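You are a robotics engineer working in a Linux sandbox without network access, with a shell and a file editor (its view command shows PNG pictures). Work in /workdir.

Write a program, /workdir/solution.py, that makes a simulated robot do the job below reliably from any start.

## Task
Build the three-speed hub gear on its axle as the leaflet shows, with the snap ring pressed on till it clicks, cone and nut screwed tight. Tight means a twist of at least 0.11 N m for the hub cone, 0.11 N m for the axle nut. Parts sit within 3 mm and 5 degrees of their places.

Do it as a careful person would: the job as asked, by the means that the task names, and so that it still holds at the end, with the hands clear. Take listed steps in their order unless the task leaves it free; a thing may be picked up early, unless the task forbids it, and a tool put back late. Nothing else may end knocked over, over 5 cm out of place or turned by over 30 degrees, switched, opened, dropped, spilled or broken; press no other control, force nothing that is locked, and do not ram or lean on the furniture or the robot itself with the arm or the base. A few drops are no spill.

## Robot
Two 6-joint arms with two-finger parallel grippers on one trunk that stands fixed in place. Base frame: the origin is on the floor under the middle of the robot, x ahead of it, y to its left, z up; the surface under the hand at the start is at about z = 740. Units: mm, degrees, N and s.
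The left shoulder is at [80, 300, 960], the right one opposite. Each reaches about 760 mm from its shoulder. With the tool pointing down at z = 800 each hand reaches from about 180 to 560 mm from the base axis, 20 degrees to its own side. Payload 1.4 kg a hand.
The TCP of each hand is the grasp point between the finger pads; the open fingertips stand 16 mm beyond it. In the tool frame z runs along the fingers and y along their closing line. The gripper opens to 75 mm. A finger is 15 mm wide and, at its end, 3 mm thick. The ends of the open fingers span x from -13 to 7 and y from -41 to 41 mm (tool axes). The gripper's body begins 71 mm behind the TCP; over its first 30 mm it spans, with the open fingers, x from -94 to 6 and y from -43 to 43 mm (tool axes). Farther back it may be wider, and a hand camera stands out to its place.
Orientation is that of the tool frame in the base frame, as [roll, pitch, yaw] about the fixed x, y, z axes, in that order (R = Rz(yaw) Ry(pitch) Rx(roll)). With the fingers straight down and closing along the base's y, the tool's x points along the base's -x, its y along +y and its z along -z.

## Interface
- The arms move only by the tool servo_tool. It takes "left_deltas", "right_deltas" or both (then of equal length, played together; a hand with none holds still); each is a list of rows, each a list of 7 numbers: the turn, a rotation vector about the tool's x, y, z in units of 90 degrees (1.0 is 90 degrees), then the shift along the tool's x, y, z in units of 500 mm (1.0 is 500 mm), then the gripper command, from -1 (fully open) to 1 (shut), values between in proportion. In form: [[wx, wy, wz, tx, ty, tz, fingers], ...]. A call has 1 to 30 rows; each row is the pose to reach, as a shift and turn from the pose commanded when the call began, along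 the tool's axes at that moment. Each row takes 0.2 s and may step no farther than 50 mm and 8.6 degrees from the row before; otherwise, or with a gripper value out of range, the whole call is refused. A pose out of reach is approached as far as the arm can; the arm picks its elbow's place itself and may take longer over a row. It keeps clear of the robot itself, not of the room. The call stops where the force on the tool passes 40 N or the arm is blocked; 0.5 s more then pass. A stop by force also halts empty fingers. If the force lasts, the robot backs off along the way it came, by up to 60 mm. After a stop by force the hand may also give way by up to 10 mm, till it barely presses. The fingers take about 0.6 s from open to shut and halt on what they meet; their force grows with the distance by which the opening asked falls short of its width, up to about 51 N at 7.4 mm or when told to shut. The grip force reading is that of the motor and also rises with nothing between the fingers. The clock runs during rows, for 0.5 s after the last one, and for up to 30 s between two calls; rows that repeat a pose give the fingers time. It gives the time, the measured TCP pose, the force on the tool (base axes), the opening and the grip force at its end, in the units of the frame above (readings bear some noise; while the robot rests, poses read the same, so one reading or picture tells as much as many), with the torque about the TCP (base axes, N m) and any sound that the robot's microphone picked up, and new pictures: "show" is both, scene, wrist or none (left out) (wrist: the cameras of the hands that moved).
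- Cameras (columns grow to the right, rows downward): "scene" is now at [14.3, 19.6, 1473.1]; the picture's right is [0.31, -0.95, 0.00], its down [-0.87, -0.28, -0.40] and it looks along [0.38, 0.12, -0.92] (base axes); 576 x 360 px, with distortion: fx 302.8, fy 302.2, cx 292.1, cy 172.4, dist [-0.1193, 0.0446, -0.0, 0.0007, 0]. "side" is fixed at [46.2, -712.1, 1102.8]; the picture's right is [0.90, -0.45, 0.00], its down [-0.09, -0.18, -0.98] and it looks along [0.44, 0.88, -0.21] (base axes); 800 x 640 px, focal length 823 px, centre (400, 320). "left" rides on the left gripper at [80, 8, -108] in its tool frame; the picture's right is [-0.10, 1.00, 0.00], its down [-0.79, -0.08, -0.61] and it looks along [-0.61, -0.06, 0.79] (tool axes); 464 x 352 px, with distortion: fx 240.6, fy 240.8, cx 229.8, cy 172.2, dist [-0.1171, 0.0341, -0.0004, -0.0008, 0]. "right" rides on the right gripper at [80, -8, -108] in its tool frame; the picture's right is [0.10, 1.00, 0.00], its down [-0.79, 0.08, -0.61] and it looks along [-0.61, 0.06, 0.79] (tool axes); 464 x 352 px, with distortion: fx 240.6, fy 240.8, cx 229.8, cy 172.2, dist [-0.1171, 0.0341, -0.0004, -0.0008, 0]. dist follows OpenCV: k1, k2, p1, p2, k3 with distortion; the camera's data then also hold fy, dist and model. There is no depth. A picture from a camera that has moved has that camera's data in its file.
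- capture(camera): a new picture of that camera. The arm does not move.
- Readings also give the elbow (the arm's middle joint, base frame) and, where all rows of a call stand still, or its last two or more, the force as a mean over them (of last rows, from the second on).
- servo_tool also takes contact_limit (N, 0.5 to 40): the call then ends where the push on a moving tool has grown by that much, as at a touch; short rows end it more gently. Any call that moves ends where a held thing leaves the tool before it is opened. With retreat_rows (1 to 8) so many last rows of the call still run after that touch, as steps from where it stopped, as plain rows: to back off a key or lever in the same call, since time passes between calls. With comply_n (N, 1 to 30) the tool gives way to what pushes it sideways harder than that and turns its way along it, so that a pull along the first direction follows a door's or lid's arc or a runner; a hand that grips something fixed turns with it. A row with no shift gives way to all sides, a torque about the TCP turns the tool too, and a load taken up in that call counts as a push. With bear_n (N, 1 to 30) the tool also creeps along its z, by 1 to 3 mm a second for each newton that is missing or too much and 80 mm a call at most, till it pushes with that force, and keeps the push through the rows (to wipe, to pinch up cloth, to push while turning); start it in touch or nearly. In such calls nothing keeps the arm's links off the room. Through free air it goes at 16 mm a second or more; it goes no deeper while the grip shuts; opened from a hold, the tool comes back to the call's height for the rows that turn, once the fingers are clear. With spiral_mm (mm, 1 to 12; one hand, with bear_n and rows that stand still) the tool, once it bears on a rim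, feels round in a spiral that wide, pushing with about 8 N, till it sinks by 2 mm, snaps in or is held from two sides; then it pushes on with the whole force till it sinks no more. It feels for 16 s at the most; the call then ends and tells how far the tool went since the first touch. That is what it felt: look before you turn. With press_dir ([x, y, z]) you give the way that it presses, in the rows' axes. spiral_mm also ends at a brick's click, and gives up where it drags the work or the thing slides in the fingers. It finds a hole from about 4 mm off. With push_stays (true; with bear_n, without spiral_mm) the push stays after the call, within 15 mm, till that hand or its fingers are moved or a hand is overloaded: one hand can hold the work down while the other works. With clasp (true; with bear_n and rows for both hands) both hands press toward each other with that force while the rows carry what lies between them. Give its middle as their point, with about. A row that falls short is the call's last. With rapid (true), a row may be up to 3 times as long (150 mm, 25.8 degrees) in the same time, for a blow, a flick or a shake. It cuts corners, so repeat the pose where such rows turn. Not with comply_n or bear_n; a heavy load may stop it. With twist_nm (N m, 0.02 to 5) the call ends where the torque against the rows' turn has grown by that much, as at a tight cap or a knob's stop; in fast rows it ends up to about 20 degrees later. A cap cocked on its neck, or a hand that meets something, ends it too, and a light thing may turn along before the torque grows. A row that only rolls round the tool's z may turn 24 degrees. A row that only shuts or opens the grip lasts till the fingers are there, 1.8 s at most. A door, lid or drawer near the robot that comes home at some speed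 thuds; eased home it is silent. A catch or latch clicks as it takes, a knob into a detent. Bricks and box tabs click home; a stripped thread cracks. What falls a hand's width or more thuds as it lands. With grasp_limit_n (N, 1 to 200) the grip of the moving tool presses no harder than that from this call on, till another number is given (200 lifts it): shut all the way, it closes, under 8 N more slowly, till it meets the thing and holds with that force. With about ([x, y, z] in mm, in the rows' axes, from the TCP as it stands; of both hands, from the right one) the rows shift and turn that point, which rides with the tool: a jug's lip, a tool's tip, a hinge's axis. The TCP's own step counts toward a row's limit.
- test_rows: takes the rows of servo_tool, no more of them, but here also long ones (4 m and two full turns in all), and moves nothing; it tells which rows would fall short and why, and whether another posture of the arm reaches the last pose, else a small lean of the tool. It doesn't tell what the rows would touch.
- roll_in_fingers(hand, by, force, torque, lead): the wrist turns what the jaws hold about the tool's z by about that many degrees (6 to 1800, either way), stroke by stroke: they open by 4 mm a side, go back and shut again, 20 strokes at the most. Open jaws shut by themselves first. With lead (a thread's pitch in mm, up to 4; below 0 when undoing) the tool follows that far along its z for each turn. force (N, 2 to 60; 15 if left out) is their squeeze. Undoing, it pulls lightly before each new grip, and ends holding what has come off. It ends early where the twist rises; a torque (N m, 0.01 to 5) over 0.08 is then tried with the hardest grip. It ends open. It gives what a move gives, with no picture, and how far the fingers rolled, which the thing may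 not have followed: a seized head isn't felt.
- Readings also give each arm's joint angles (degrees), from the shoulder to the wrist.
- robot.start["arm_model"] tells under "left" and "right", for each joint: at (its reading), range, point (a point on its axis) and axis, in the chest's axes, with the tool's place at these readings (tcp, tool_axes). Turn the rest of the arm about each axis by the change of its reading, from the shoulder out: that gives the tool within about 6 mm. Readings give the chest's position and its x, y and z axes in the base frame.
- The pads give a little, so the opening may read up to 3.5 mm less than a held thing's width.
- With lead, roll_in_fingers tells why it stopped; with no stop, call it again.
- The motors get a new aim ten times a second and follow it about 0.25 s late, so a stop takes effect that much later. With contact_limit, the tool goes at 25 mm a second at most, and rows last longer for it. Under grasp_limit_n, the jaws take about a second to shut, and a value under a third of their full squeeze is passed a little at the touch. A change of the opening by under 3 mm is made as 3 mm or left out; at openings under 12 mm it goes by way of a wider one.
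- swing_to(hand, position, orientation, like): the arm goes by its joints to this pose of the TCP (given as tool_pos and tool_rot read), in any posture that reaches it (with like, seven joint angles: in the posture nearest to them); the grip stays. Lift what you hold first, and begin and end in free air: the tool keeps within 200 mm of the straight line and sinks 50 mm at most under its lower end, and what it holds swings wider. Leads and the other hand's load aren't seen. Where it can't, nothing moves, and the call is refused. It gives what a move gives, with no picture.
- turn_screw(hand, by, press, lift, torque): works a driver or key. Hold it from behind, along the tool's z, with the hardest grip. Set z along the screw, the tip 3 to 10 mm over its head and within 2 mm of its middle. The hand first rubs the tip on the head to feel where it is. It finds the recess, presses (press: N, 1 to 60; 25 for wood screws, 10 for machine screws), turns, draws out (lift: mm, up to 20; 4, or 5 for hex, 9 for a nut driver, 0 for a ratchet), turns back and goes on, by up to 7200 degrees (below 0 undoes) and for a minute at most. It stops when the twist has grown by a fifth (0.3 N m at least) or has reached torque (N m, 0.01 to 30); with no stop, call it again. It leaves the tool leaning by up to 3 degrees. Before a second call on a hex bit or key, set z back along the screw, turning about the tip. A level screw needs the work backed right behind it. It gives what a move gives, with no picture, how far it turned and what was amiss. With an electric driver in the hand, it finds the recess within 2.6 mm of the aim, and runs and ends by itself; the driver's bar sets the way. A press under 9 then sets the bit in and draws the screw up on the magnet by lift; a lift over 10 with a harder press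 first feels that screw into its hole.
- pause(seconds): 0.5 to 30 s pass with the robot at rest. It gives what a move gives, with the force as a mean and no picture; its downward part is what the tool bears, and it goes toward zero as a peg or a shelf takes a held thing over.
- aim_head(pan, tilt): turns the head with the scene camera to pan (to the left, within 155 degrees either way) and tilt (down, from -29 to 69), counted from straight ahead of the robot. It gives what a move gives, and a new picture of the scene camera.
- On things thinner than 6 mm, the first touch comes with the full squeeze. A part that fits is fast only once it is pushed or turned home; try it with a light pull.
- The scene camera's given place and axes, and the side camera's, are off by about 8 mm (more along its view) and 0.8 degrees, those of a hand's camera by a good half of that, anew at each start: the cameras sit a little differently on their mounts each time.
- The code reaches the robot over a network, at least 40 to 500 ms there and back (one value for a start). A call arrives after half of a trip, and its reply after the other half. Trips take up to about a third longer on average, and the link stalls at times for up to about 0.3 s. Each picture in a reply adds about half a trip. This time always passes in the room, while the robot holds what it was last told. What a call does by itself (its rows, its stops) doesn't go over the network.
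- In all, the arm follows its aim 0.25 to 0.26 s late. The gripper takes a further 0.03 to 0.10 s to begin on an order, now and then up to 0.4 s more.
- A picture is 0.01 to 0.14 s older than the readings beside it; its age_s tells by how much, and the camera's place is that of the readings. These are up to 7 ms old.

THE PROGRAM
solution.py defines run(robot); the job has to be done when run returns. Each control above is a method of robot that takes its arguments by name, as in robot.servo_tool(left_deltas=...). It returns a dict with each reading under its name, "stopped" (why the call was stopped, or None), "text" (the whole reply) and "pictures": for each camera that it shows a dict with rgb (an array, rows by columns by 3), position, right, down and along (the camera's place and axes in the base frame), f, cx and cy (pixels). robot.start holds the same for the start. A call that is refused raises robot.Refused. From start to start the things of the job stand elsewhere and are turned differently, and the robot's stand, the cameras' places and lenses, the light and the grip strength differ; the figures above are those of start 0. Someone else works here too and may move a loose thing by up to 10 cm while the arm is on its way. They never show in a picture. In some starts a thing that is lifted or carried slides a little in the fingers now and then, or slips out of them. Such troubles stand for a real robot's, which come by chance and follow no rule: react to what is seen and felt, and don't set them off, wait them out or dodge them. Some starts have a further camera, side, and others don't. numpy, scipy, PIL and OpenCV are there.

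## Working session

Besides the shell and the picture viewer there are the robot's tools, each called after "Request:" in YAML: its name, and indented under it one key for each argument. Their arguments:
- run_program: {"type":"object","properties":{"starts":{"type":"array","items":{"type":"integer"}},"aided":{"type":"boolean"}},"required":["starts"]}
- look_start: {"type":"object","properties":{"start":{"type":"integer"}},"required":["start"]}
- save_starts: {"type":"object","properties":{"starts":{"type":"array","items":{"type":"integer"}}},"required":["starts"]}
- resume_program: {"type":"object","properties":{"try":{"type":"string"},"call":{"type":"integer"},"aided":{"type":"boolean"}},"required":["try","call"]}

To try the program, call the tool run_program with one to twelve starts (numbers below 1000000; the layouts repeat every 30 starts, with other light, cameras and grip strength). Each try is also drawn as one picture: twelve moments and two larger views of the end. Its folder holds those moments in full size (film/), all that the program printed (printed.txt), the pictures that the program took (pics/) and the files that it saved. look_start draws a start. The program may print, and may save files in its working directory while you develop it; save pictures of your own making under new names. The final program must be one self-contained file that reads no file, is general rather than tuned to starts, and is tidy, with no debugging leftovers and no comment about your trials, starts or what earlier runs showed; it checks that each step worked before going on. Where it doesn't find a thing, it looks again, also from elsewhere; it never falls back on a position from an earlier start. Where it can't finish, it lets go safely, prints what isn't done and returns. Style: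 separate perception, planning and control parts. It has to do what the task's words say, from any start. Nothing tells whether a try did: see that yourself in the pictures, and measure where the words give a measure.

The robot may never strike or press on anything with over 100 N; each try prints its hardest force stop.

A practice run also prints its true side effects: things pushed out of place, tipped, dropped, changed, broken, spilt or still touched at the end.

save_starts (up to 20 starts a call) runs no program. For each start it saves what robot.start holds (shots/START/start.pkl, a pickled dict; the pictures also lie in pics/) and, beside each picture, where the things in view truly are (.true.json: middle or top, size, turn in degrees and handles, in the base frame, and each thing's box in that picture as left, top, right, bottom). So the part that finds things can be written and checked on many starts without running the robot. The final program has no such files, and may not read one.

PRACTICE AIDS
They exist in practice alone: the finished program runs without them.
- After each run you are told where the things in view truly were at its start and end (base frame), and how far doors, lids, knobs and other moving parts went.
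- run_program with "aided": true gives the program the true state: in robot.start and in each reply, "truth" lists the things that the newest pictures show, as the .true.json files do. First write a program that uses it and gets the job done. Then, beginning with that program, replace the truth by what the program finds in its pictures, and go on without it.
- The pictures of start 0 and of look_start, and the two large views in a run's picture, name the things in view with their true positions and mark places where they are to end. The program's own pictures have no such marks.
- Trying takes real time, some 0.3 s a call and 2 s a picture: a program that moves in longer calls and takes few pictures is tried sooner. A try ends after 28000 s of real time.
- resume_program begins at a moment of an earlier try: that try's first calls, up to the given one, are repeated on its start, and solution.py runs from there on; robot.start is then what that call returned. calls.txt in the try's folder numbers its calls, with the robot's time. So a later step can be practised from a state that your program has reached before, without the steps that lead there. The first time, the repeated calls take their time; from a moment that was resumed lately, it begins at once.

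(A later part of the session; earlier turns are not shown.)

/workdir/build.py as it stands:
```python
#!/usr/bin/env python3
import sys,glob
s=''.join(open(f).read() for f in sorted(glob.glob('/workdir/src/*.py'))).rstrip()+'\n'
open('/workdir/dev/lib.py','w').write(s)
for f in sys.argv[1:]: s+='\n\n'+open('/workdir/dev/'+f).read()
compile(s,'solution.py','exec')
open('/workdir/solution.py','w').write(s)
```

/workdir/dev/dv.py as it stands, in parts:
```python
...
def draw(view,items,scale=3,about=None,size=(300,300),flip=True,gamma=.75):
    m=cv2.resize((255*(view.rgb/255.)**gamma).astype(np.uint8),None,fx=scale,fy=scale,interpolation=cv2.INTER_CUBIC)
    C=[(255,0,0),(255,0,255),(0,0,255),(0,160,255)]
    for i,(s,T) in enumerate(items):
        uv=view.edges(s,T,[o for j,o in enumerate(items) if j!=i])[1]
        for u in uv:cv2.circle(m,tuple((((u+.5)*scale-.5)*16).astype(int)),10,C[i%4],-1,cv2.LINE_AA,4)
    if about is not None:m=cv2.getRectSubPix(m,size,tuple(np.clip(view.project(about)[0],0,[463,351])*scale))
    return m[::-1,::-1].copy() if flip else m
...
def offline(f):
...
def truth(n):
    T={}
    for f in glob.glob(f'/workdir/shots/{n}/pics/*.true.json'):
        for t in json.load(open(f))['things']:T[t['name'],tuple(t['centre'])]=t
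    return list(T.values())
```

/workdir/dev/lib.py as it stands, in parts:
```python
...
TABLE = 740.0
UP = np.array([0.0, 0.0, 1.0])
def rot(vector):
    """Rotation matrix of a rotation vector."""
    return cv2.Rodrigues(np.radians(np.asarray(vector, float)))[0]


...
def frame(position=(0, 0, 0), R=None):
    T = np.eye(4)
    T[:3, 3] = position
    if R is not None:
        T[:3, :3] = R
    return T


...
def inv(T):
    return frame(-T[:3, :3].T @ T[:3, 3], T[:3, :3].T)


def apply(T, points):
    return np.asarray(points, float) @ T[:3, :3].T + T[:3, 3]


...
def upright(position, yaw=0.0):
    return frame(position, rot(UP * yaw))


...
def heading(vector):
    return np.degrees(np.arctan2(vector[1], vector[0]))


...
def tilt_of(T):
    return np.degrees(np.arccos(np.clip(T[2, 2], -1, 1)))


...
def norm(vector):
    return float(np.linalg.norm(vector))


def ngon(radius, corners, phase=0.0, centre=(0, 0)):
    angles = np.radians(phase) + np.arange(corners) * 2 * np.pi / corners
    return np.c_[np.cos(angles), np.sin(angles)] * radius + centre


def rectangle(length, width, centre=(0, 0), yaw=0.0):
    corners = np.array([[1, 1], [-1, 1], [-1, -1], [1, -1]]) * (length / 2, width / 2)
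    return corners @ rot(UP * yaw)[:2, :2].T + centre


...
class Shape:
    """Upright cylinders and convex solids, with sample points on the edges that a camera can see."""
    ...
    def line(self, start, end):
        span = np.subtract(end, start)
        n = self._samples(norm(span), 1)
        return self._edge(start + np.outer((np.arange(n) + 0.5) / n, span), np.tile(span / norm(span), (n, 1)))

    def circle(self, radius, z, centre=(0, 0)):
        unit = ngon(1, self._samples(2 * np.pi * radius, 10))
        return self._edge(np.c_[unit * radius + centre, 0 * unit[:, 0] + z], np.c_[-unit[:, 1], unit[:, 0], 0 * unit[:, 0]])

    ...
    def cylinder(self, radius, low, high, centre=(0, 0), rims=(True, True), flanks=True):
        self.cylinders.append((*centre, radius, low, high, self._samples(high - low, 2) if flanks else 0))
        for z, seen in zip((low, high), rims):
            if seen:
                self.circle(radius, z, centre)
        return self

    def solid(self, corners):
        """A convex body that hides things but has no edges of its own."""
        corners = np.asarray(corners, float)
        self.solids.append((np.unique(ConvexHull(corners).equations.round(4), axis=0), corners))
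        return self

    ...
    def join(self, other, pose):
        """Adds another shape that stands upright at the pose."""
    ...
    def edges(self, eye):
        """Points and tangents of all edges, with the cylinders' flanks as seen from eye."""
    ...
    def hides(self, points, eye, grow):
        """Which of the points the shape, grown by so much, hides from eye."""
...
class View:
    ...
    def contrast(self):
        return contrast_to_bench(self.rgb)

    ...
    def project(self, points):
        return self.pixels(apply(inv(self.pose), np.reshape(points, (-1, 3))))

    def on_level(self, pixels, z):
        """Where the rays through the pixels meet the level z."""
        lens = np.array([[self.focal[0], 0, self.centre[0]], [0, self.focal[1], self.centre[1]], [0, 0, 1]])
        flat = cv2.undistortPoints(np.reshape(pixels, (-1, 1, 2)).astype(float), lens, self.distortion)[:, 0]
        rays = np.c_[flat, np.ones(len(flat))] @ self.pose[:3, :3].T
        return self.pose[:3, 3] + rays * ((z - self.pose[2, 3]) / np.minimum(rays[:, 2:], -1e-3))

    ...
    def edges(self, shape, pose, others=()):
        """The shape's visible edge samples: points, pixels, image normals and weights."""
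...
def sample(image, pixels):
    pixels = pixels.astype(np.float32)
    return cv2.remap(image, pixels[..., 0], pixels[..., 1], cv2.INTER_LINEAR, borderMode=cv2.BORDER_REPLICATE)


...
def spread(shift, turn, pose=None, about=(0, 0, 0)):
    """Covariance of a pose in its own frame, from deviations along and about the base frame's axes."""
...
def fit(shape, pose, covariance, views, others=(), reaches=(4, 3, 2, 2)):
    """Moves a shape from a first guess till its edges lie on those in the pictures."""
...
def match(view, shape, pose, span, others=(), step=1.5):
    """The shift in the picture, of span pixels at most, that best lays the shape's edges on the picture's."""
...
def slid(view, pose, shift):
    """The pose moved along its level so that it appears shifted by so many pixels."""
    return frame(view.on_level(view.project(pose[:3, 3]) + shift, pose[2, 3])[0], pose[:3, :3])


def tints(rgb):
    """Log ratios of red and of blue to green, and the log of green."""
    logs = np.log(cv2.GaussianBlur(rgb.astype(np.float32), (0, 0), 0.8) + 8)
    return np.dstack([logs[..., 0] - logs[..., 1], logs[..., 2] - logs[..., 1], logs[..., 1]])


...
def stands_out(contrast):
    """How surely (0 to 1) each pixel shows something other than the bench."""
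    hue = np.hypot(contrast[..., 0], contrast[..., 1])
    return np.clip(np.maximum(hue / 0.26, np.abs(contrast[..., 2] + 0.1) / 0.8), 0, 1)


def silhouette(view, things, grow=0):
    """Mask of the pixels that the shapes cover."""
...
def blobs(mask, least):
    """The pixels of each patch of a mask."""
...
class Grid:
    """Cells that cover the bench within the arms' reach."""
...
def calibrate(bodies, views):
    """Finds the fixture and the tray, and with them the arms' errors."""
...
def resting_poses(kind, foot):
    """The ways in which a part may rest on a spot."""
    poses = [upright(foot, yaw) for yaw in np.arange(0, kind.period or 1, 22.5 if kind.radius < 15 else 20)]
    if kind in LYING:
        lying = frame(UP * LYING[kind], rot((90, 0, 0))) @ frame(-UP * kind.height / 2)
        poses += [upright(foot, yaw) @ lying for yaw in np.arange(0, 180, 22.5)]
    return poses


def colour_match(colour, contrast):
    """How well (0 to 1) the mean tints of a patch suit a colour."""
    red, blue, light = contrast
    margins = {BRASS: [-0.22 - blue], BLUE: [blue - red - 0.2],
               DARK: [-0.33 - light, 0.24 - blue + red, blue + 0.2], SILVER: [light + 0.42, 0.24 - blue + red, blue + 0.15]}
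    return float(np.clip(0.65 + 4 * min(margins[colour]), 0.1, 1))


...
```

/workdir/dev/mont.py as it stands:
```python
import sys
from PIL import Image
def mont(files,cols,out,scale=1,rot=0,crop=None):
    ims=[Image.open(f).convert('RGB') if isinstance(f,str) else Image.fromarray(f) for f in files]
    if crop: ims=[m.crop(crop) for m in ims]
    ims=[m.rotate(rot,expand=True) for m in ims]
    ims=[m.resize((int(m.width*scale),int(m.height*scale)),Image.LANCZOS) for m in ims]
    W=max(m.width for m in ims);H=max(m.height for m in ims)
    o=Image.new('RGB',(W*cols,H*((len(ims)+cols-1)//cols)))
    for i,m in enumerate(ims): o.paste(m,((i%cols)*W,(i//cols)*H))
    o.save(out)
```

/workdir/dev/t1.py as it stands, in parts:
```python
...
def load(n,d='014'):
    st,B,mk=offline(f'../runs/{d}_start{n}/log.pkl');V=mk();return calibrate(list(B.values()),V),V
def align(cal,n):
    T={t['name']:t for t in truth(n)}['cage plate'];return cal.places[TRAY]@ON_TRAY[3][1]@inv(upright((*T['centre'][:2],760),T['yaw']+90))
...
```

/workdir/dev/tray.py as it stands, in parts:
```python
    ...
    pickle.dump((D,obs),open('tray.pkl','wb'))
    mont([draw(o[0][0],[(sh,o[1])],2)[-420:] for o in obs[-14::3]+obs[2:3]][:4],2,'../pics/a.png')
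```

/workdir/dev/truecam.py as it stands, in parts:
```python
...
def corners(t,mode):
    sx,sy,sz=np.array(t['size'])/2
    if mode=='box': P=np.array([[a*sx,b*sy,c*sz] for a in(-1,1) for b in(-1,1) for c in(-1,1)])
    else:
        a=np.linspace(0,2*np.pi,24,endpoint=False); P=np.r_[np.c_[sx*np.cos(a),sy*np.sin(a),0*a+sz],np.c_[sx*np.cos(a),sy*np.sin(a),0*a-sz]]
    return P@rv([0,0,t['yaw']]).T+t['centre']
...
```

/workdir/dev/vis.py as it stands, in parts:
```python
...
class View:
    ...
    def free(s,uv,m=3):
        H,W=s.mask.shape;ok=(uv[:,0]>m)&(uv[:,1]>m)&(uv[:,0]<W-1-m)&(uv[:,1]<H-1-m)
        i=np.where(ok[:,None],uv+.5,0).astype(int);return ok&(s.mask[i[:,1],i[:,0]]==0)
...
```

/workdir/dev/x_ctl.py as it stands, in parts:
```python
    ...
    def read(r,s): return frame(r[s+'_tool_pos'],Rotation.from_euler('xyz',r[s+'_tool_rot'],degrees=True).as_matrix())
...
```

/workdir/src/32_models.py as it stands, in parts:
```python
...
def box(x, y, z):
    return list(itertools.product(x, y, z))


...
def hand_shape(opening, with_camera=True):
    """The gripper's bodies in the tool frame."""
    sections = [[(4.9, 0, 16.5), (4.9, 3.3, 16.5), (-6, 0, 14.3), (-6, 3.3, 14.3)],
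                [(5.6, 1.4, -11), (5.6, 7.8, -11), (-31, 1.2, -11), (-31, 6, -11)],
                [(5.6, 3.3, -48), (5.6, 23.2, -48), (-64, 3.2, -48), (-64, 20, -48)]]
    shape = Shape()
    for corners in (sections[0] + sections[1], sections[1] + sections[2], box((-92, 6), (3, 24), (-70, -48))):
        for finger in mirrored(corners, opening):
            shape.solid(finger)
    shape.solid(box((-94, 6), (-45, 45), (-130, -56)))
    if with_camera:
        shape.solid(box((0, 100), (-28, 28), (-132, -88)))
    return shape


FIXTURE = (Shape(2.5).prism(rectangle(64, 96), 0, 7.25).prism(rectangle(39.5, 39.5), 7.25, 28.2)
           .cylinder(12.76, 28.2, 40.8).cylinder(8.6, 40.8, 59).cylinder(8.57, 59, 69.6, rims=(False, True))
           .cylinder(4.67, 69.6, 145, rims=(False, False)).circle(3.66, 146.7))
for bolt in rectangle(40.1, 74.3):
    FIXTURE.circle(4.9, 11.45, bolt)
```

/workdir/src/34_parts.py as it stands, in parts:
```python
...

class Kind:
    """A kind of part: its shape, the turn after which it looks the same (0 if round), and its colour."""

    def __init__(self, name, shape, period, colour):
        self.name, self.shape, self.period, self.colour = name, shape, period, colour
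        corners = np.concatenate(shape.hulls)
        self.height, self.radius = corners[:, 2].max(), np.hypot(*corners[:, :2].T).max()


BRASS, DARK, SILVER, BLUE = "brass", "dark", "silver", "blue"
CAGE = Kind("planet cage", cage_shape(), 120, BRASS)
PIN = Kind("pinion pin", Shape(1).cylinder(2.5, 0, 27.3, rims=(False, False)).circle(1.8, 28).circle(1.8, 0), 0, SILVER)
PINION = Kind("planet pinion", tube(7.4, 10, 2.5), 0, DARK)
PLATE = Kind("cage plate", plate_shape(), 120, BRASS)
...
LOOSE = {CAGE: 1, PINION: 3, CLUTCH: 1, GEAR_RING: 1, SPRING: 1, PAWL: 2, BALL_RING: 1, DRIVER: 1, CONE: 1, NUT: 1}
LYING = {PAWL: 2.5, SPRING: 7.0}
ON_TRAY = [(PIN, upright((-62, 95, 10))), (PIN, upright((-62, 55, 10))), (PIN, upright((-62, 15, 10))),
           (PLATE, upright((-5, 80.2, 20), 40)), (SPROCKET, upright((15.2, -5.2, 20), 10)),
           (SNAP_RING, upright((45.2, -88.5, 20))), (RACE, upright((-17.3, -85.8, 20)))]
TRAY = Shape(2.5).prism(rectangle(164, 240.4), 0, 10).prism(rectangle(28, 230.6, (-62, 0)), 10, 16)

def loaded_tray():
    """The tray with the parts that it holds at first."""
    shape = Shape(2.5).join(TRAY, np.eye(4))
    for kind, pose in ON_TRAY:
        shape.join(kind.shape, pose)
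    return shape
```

View /workdir/pics/a.png

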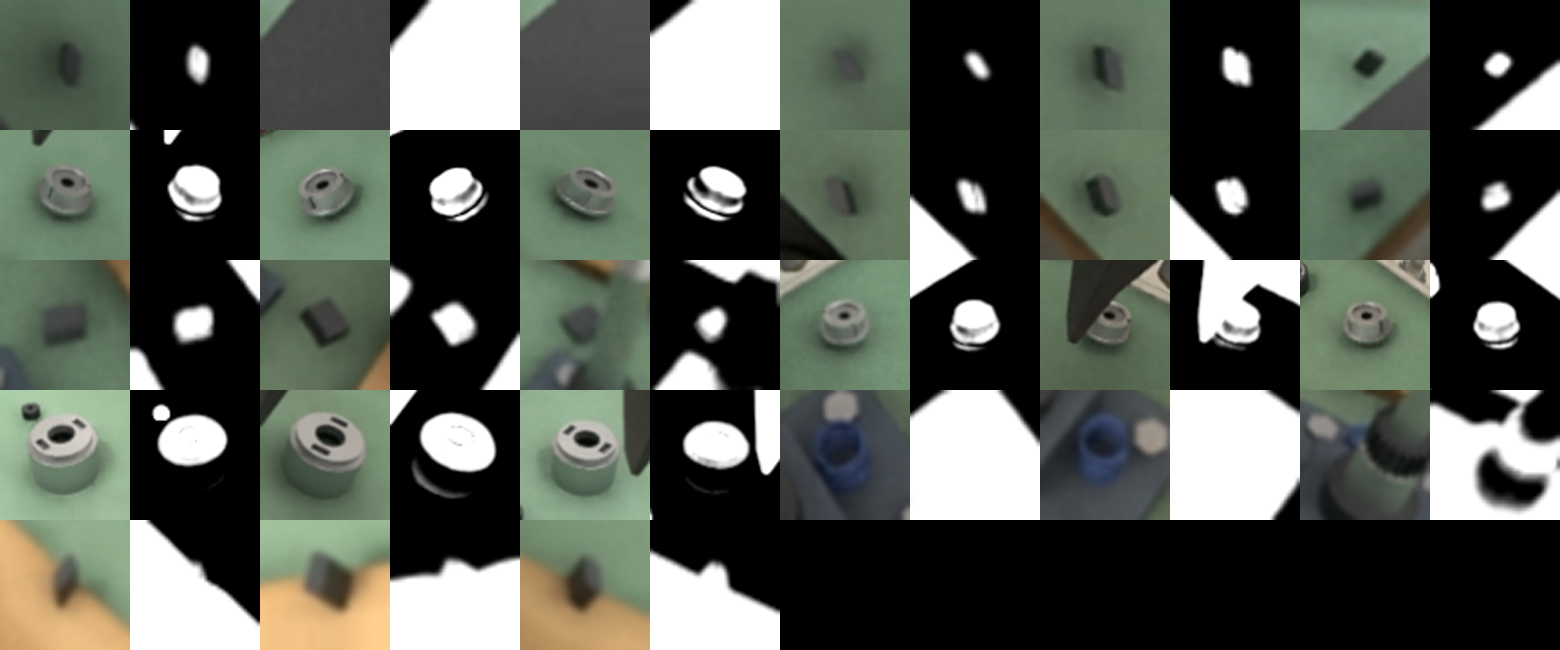

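```bash
cd /workdir/dev; cat > t2.py <<'EOF'
from t1 import *
W=[]
for n in(0,20,26,25):
    cal,V=load(n);A=align(cal,n)
    for v in V:
        v.pose=inv(A)@v.pose;v.blockers=[(s,inv(A)@T) for s,T in v.blockers];W.append(v)
pickle.dump([(v.picture,v.pose) for v in W],open('/tmp/w.pkl','wb'))
best=[]
for x in range(110,230,3):
  for z in range(780,930,4):
    s=Shape(8).line((x,-430,z),(x,430,z));m=[match(v,s,np.eye(4),0)[1] for v in W[:52] if len(v.edges(s,np.eye(4))[0])>10]
    best.append((np.mean(m),x,z))
print(sorted(best)[-5:])
_,x,z=max(best);s=Shape(4).line((x,-460,z),(x,460,z))
for y in(-500,-450,-400,400,450,500):s.line((x,y,z),(x-30,y,z))
mont([draw(W[i],[(s,np.eye(4))],1.2) for i in(0,3,13,16,26+3,26+16)],3,'../pics/a.png')
EOF
rm -f ../pics/a.png; python t2.py
```

```text
[(np.float64(0.3898924200395253), 167, 820), (np.float64(0.3911401734726858), 167, 824), (np.float64(0.39235905282377004), 161, 880), (np.float64(0.39561039072960025), 164, 860), (np.float64(0.4119241612022895), 161, 876)]
```

View /workdir/pics/a.png

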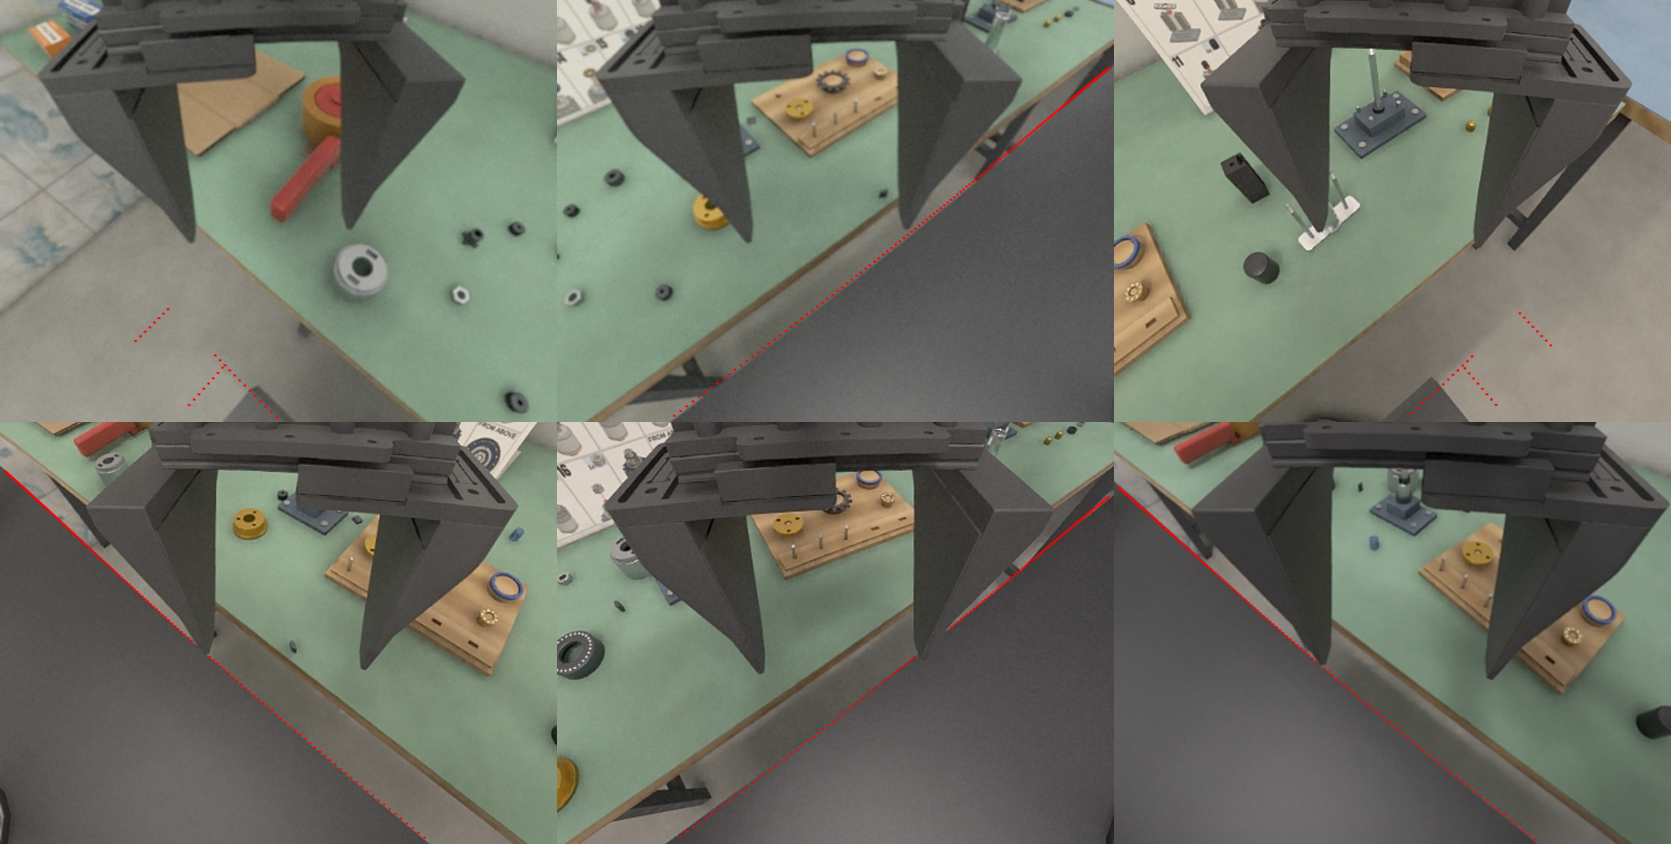

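```bash
cd /workdir; python - <<'EOF'
p='/workdir/src/32_models.py';s=open(p).read()
s=s.replace('''        shape.solid(box((0, 100), (-28, 28), (-132, -88)))
''','''        shape.solid(apply(frame((80, 0, -108), rot((0, -37.7, 0))), box((-22, 22), (-30, 30), (-27, 1))))
        shape.solid(box((-25, 90), (-25, 25), (-140, -115))).solid(box((-78, 35), (-35, 35), (-205, -130)))
''')
s=s.replace('FIXTURE = (Shape','PEDESTAL = Shape().solid(box((-160, 162), (-418, 418), (845, 895)))\nFIXTURE = (Shape',1)
open(p,'w').write(s)
p='/workdir/src/34_parts.py';s=open(p).read()
s=s.replace('''np.hypot(*corners[:, :2].T).max()
''','''np.hypot(*corners[:, :2].T).max()
        self.shows_at = self.height * (0.85 if colour == SILVER else 0.5)
''')
s=s.replace('''BRASS, DARK, SILVER, BLUE = "brass", "dark", "silver", "blue"
CAGE''','CAGE').replace('class Kind:','BRASS, DARK, SILVER, BLUE = "brass", "dark", "silver", "blue"\n\n\nclass Kind:')
open(p,'w').write(s)
EOF
cat > src/48_survey.py <<'EOF'
class Part:
    def __init__(self, kind, pose):
        self.kind, self.pose = kind, pose

    @property
    def middle(self):
        return apply(self.pose, UP * self.kind.height / 2)

    @property
    def body(self):
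        return self.kind.shape, self.pose

    @property
    def lying(self):
        return tilt_of(self.pose) > 45


def resting_poses(kind, foot):
    """The ways in which a part may rest on a spot."""
    poses = [upright(foot, yaw) for yaw in np.arange(0, kind.period or 1, 22.5 if kind.radius < 15 else 20)]
    if kind in LYING:
        lying = frame(UP * LYING[kind], rot((90, 0, 0))) @ frame(-UP * kind.height / 2)
        poses += [upright(foot, yaw) @ lying for yaw in np.arange(0, 180, 22.5)]
    return poses


def colour_match(colour, contrast):
    """How well (0 to 1) the mean tints of a patch suit a colour."""
    red, blue, light = contrast
    margins = {BRASS: [-0.22 - blue], BLUE: [blue - red - 0.2],
               DARK: [-0.3 - light, 0.24 - blue + red, blue + 0.2], SILVER: [light + 0.45, 0.24 - blue + red, blue + 0.15]}
    return float(np.clip(0.65 + 4 * min(margins[colour]), 0.1, 1))


class Backdrop:
    """A view in which the bench, the bare tray and the fixture's plate count as background."""

    def __init__(self, view, fixture, tray, known):
        self.view = view
        self.foreign = np.clip(2.2 * stands_out(view.contrast) - 0.8, 0, 1)
        self.free = view.clear & ~silhouette(view, [*known, (FIXTURE_FITTINGS, fixture), (TRAY_FITTINGS, tray)], 3)
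        for base, scale in ((TRAY, tray), (0.25, 0.5, 9)), ((FIXTURE_PLATE, fixture), (0.3, 0.3, 1.2)):
            cover = silhouette(view, [base], 1) & self.free
            if cover.sum() > 100:
                usual = np.median(view.contrast[cover], axis=0)
                unlike = np.clip(2 * np.linalg.norm((view.contrast - usual) / scale, axis=2) - 1, 0, 1)
                self.foreign = np.where(cover, np.minimum(unlike, self.foreign), self.foreign)
                self.free &= ~cover | (cv2.erode(np.uint8(cover), np.ones((5, 5))) > 0) | (view.contrast[..., 2] < -0.8)

    def shows(self, point):
        pixel = self.view.project(point)[0]
        return (self.view.inside(pixel, 8) and sample(np.uint8(self.free) * 255, pixel + ngon(4, 6)[None]).mean() > 110
                and not PEDESTAL.hides(point[None], self.view.pose[:3, 3], 5)[0])

    def likeness(self, kind, pose):
        """How well (0 to 1) a part explains the patch that it covers."""
        left, top = np.maximum(self.view.project(pose[:3, 3])[0].astype(int) - 110, 0)
        window = np.s_[top:top + 220, left:left + 220]
        inside = np.float32(silhouette(self.view, [(kind.shape, pose)])[window])
        near = (cv2.dilate(inside, np.ones((7, 7))) > 0) & self.free[window]
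        if (inside * near).sum() < max(4, 0.5 * inside.sum()):
            return 0.0
        seen, expected = self.foreign[window][near], cv2.GaussianBlur(inside, (0, 0), 0.7)[near]
        missing = np.maximum(expected - seen, 0).sum() * (0.25 if kind.colour == SILVER else 1)
        shared = np.minimum(seen, expected)
        overlap = shared.sum() / (seen.sum() + missing + 1e-6)
        tint = shared ** 3 @ self.view.contrast[window][near] / ((shared ** 3).sum() + 1e-6)
        return overlap ** 2 * colour_match(kind.colour, tint)

    def patches(self):
        """The small foreign patches: their middle pixels, their widths as angles, and their tints."""
        for pixels in blobs((self.foreign > 0.6) & self.free, 7):
            ground = self.view.on_level(pixels, TABLE)
            ahead = ground.mean(0) - self.view.pose[:3, 3]
            depth, width = np.ptp(ground @ rot(UP * heading(ahead)), axis=0)[:2]
            if width < 90 and depth < 150 and norm(ahead) < 640:
                yield pixels.mean(0), width / norm(ahead), self.view.contrast[pixels[:, 1], pixels[:, 0]].mean(0)


def support(spot, fixture, tray):
    """The height of what a part on the spot would stand on."""
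    for shape, pose, height in (TRAY, tray, 16), (TRAY, tray, 10), (FIXTURE_PLATE, fixture, 7.25):
        point = np.r_[apply(inv(pose), spot)[:2], height - 0.5]
        if shape.hides(point[None], point + 100 * UP + 1e-3, 0)[0]:
            return TABLE + height
    return TABLE


def spots(kind, patches, fixture, tray):
    """Where patches of a kind's size and colour lie on the bench."""
    seeds = []
    for view, (pixel, angle, tint) in patches:
        level = support(view.on_level(pixel, TABLE + 9 + kind.shows_at)[0], fixture, tray)
        spot = view.on_level(pixel, level + kind.shows_at)[0]
        distance = norm(spot - view.pose[:3, 3])
        if -5 - 0.3 * kind.radius < angle * distance / 2 - kind.radius < 6 and colour_match(kind.colour, tint) > 0.25:
            seeds.append([*spot[:2], level, 1 / distance])
    seeds = np.reshape(seeds, (-1, 4))
    while len(seeds):
        close = np.linalg.norm(seeds[:, None, :2] - seeds[:, :2], axis=2) < 9 + 0.4 * kind.radius
        members = close[np.argmax(close @ seeds[:, 3])]
        yield np.median(seeds[members, :3], axis=0)
        seeds = seeds[~members]


def identify(kind, spot, backdrops):
    """How well a part of the kind, resting near the spot, suits the nearest views, and that part."""
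    backdrops = sorted(backdrops, key=lambda one: norm(one.view.pose[:3, 3] - spot))
    near = list(itertools.islice((one for one in backdrops if one.shows(spot + kind.shows_at * UP)), 4))
    if not near:
        return 0.0, None
    poses = resting_poses(kind, spot)
    spans = [(6 + 0.2 * kind.radius) * one.view.focal[0] / norm(one.view.pose[:3, 3] - spot) for one in near]
    shifts = [[match(one.view, kind.shape, pose, span, step=1) for one, span in zip(near, spans)] for pose in poses]
    best = np.argmax([sum(merit for _, merit in one) for one in shifts])
    scores, places = [], []
    for one, (shift, _) in zip(near, shifts[best]):
        one.view.slack, start = 0.01, slid(one.view, poses[best], shift)
        found = fit(kind.shape, start, spread((2, 2, 0.1), (0.1, 0.1, 8), start), [one.view], reaches=(2, 2))
        scores.append(one.likeness(kind, found.pose) * found.score)
        places.append(found.pose[:3, 3])
    pose = frame(np.average(places, 0, np.square(scores) + 1e-9), poses[best][:3, :3])
    return sum(sorted(scores)[-3:]) / (min(3, len(scores)) + 0.3), Part(kind, pose)


def within_reach(point):
    return min(norm(point[:2] - (60, side)) for side in (300, -300)) < 720 and abs(point[1]) < 680


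def find_parts(views, wanted, fixture, tray, known):
    """The likeliest parts of the wanted kinds, each with its score."""
    backdrops = [Backdrop(view, fixture, tray, known) for view in views]
    patches = [(one.view, patch) for one in backdrops for patch in one.patches()]
    guesses = [identify(kind, spot, backdrops) for kind in wanted
               for spot in spots(kind, patches, fixture, tray) if within_reach(spot)]
    chosen = []
    for score, part in sorted(guesses, key=lambda guess: -guess[0]):
        if (score > 0.08 and sum(other.kind is part.kind for _, other in chosen) < wanted[part.kind] and
                all(norm((part.middle - other.middle)[:2]) > 0.7 * (part.kind.radius + other.kind.radius) for _, other in chosen)):
            chosen.append((score, part))
    return chosen, guesses


def find_clutter(views, known):
    """Points on the outside of whatever else stands on the bench."""
    foreign = [(stands_out(view.contrast) > 0.5) & ~silhouette(view, known, 5) for view in views]
    votes, seen = Grid.votes(views, foreign, TABLE)
    bench = cv2.morphologyEx(np.uint8(seen - votes > 0.7 * seen + 0.4), cv2.MORPH_OPEN, np.ones((7, 7)))
    standing = cv2.fillConvexPoly(np.zeros_like(bench), cv2.convexHull(cv2.findNonZero(bench)), 1)
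    standing = cv2.erode(standing, np.ones((7, 7)), borderValue=0) & np.uint8(votes > 0.9)
    points = []
    for z in np.arange(TABLE + 4, TABLE + 260, 10):
        votes, seen = Grid.votes(views, foreign, z) if z < TABLE + 160 else (votes, seen)
        above = cv2.morphologyEx(standing & np.uint8(seen - votes < 0.6 + 0.1 * seen), cv2.MORPH_OPEN, np.ones((2, 2)))
        outside = (standing > cv2.erode(above, np.ones((3, 3)))) & (z > TABLE + 4)
        points.append(np.c_[Grid.CELLS[outside], np.full(outside.sum(), z)])
        standing = above
    return np.concatenate(points)


EOF
python - <<'EOF'
p='/workdir/src/34_parts.py';s=open(p).read()
s=s.replace('''

def loaded_tray''','''TRAY_FITTINGS = Shape().cylinder(6, 10, 22, (55, 80)).solid(box((-66, -58), (-88, -24), (15, 16)))


def loaded_tray''')
open(p,'w').write(s)
p='/workdir/src/32_models.py';s=open(p).read()
s=s.replace('''for bolt in rectangle(40.1, 74.3):
    FIXTURE.circle(4.9, 11.45, bolt)
''','''FIXTURE_PLATE = Shape().solid(box((-32, 32), (-48, 48), (0, 7.25)))
FIXTURE_FITTINGS = Shape().solid(box((-18, 18), (-18, 18), (7, 28))).cylinder(12, 28, 70).cylinder(4.7, 70, 147)
for bolt in rectangle(40.1, 74.3):
    FIXTURE.circle(4.9, 11.45, bolt)
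    FIXTURE_FITTINGS.cylinder(4.9, 7.25, 11.45, bolt)
''')
open(p,'w').write(s)
EOF
./build.py; cat > dev/t1.py <<'EOF'
from dv import *
import time,os
def load(n,d='014'):
    st,B,mk=offline(f'../runs/{d}_start{n}/log.pkl');V=mk();return calibrate(list(B.values()),V),V
def align(cal,n):
    T={t['name']:t for t in truth(n)}['cage plate'];return cal.places[TRAY]@ON_TRAY[3][1]@inv(upright((*T['centre'][:2],760),T['yaw']+90))
if __name__=='__main__':
  for n in map(int,sys.argv[1:]):
    cal,V=load(n);t=time.time();F,Tr=cal.places[FIXTURE],cal.places[TRAY];K=[(k.shape,Tr@p) for k,p in ON_TRAY]
    C,G=find_parts(V,LOOSE,F,Tr,K);A=align(cal,n);G=sorted([g for g in G if g[1]],key=lambda g:-g[0]);t1=time.time()-t
    P=find_clutter(V,[(FIXTURE,F),(TRAY,Tr)]+K+[p.body for s,p in C])
    o=f'== {n} t {t1:.1f} {time.time()-t:.1f} {len(C)} {len(P)}\n';used=set()
    for T in truth(n):
        if T['name'] in [k.name for k in LOOSE]:
            c=apply(A,T['centre']);g=[(s,p) for s,p in G if norm(p.middle[:2]-c[:2])<20];used|={id(p) for s,p in g}
            r=[(s,p) for s,p in g if p.kind.name==T['name']];w=[(s,p) for s,p in g if p.kind.name!=T['name']]
            o+=f"{T['name'].split()[-1]} "+(f"{r[0][0]:.2f}@{norm(r[0][1].middle-c):.0f}"+('L' if r[0][1].lying else '')+('' if r[0] in C else '!!') if r else 'MISS')+(f"/{w[0][1].kind.name.split()[-1]}{w[0][0]:.2f}" if w and w[0][0]>.25 else '')+'; '
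    print(o,'\n  rest:',' '.join(f"{p.kind.name.split()[-1]}{s:.2f}({p.middle[0]:.0f},{p.middle[1]:.0f})" for s,p in [(s,p) for s,p in G if id(p) not in used and s>.1][:7]))
    im=np.zeros((400,760,3),np.uint8);px=lambda p:(int((760-p[1])/2),int((860-p[0])/2))
    for p in P:cv2.circle(im,px(p),1,(int(min(255,60+(p[2]-740)*1.3)),int(max(0,200-(p[2]-740))),60),-1)
    for s,T in [(TRAY,Tr),(FIXTURE,F)]+[p.body for s,p in C]:
        for h in s.hulls:cv2.polylines(im,[cv2.convexHull(np.array([px(p) for p in apply(T,h)]))],True,(255,255,255))
    cv2.imwrite(f'/tmp/m{n}.png',im[...,::-1])
EOF
cd dev; export OMP_NUM_THREADS=1; (python t1.py 0 3 7 8 & python t1.py 20 25 26 28; wait); rm -f ../pics/a.png; python -c "
from mont import mont;mont([f'/tmp/m{n}.png' for n in(0,3,7,8,20,25,26,28)],2,'../pics/a.png',.85)"
```

```text
== 0 t 9.6 10.6 13 20456
cage 0.55@2; pinion 0.41@2; pinion 0.42@2; pinion 0.44@1; clutch 0.32@2; ring 0.51@2; spring 0.44@2; pawl 0.19@1; pawl 0.21@1L; ring 0.41@1; driver 0.45@1;  
  rest: nut0.61(366,319) cone0.45(512,225) clutch0.17(509,225) nut0.16(354,-420) ring0.14(680,-95) cone0.13(359,-353) nut0.13(358,-481)
== 3 t 9.1 10.1 13 26294
cage 0.62@1; pinion 0.39@2/pawl0.26; pinion 0.39@2; pinion 0.42@4; clutch 0.36@2; ring 0.59@3; spring 0.47@2; pawl 0.19@2; pawl 0.18@1; ring 0.47@4; driver 0.49@1;  
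  rest: nut0.63(425,201) cone0.46(493,-30) clutch0.17(492,-30) cone0.13(544,170) cone0.12(404,-647) nut0.12(677,490) ring0.12(649,-3)
== 7 t 7.8 8.9 13 17933
cage 0.65@6; pinion 0.42@3; pinion 0.43@7; pinion 0.46@4; clutch 0.38@4; ring 0.52@3; spring 0.50@2L; pawl 0.21@4; pawl 0.19@2; ring 0.49@4; driver 0.58@1;  
  rest: nut0.64(378,219) cone0.50(615,218) clutch0.20(612,217) pinion0.15(620,217) cone0.13(357,326) cone0.12(421,-291) pawl0.11(378,218)
== 8 t 6.2 7.2 13 9381
cage 0.66@1; pinion 0.37@1; pinion 0.42@2; pinion 0.41@2; clutch 0.35@2; ring 0.59@1; spring 0.41@0; pawl 0.02@5L!!; pawl 0.14@3; ring 0.47@2; driver 0.36@1;  
  rest: cone0.49(621,-458) nut0.40(689,-322) clutch0.20(618,-456) pawl0.14(695,-323) cone0.14(550,-139) pinion0.14(626,-459) nut0.12(29,-629)
== 20 t 10.5 11.6 13 20473
cage 0.66@2; pinion 0.45@0; pinion 0.42@1; pinion 0.45@1; clutch 0.39@2; ring 0.63@2; spring 0.45@2; pawl 0.24@2; pawl 0.14@1; ring 0.44@1; driver 0.29@3;  
  rest: nut0.55(564,293) cone0.49(438,400) clutch0.19(436,400) ring0.12(460,-516) pinion0.11(441,399) cone0.11(437,-601) pinion0.11(413,322)
== 25 t 9.8 10.9 12 20509
cage 0.62@3; pinion 0.40@4/pawl0.27; pinion 0.38@2; pinion 0.38@2; clutch 0.34@3; ring 0.56@2; spring 0.41@3; pawl 0.01@5L!!; pawl 0.13@1; ring 0.43@3; driver 0.48@5;  
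  rest: nut0.55(515,280) cone0.43(353,382) clutch0.17(353,383) ring0.14(450,-617) cone0.13(476,362) cone0.12(364,-348) nut0.12(358,-412)
== 26 t 6.8 7.8 13 22877
cage 0.65@1; pinion 0.42@0; pinion 0.42@4; pinion 0.39@3; clutch 0.35@2; ring 0.43@2; spring 0.42@3; pawl 0.20@3; pawl 0.29@1L; ring 0.47@2; driver 0.59@0;  
  rest: nut0.57(373,189) cone0.38(404,-130) clutch0.16(403,-129) driver0.13(344,-616) nut0.12(350,-621) pawl0.11(406,-131) cone0.11(539,160)
== 28 t 9.1 10.2 13 23992
cage 0.65@1; pinion 0.44@0; pinion 0.39@1; pinion 0.41@0; clutch 0.37@1; ring 0.58@2; spring 0.14@2; pawl 0.13@1; pawl 0.15@3; ring 0.48@1; driver 0.55@1;  
  rest: nut0.59(559,116) cone0.36(240,363) clutch0.14(240,364) driver0.13(300,-478) driver0.11(302,-507) driver0.10(650,-127)
```

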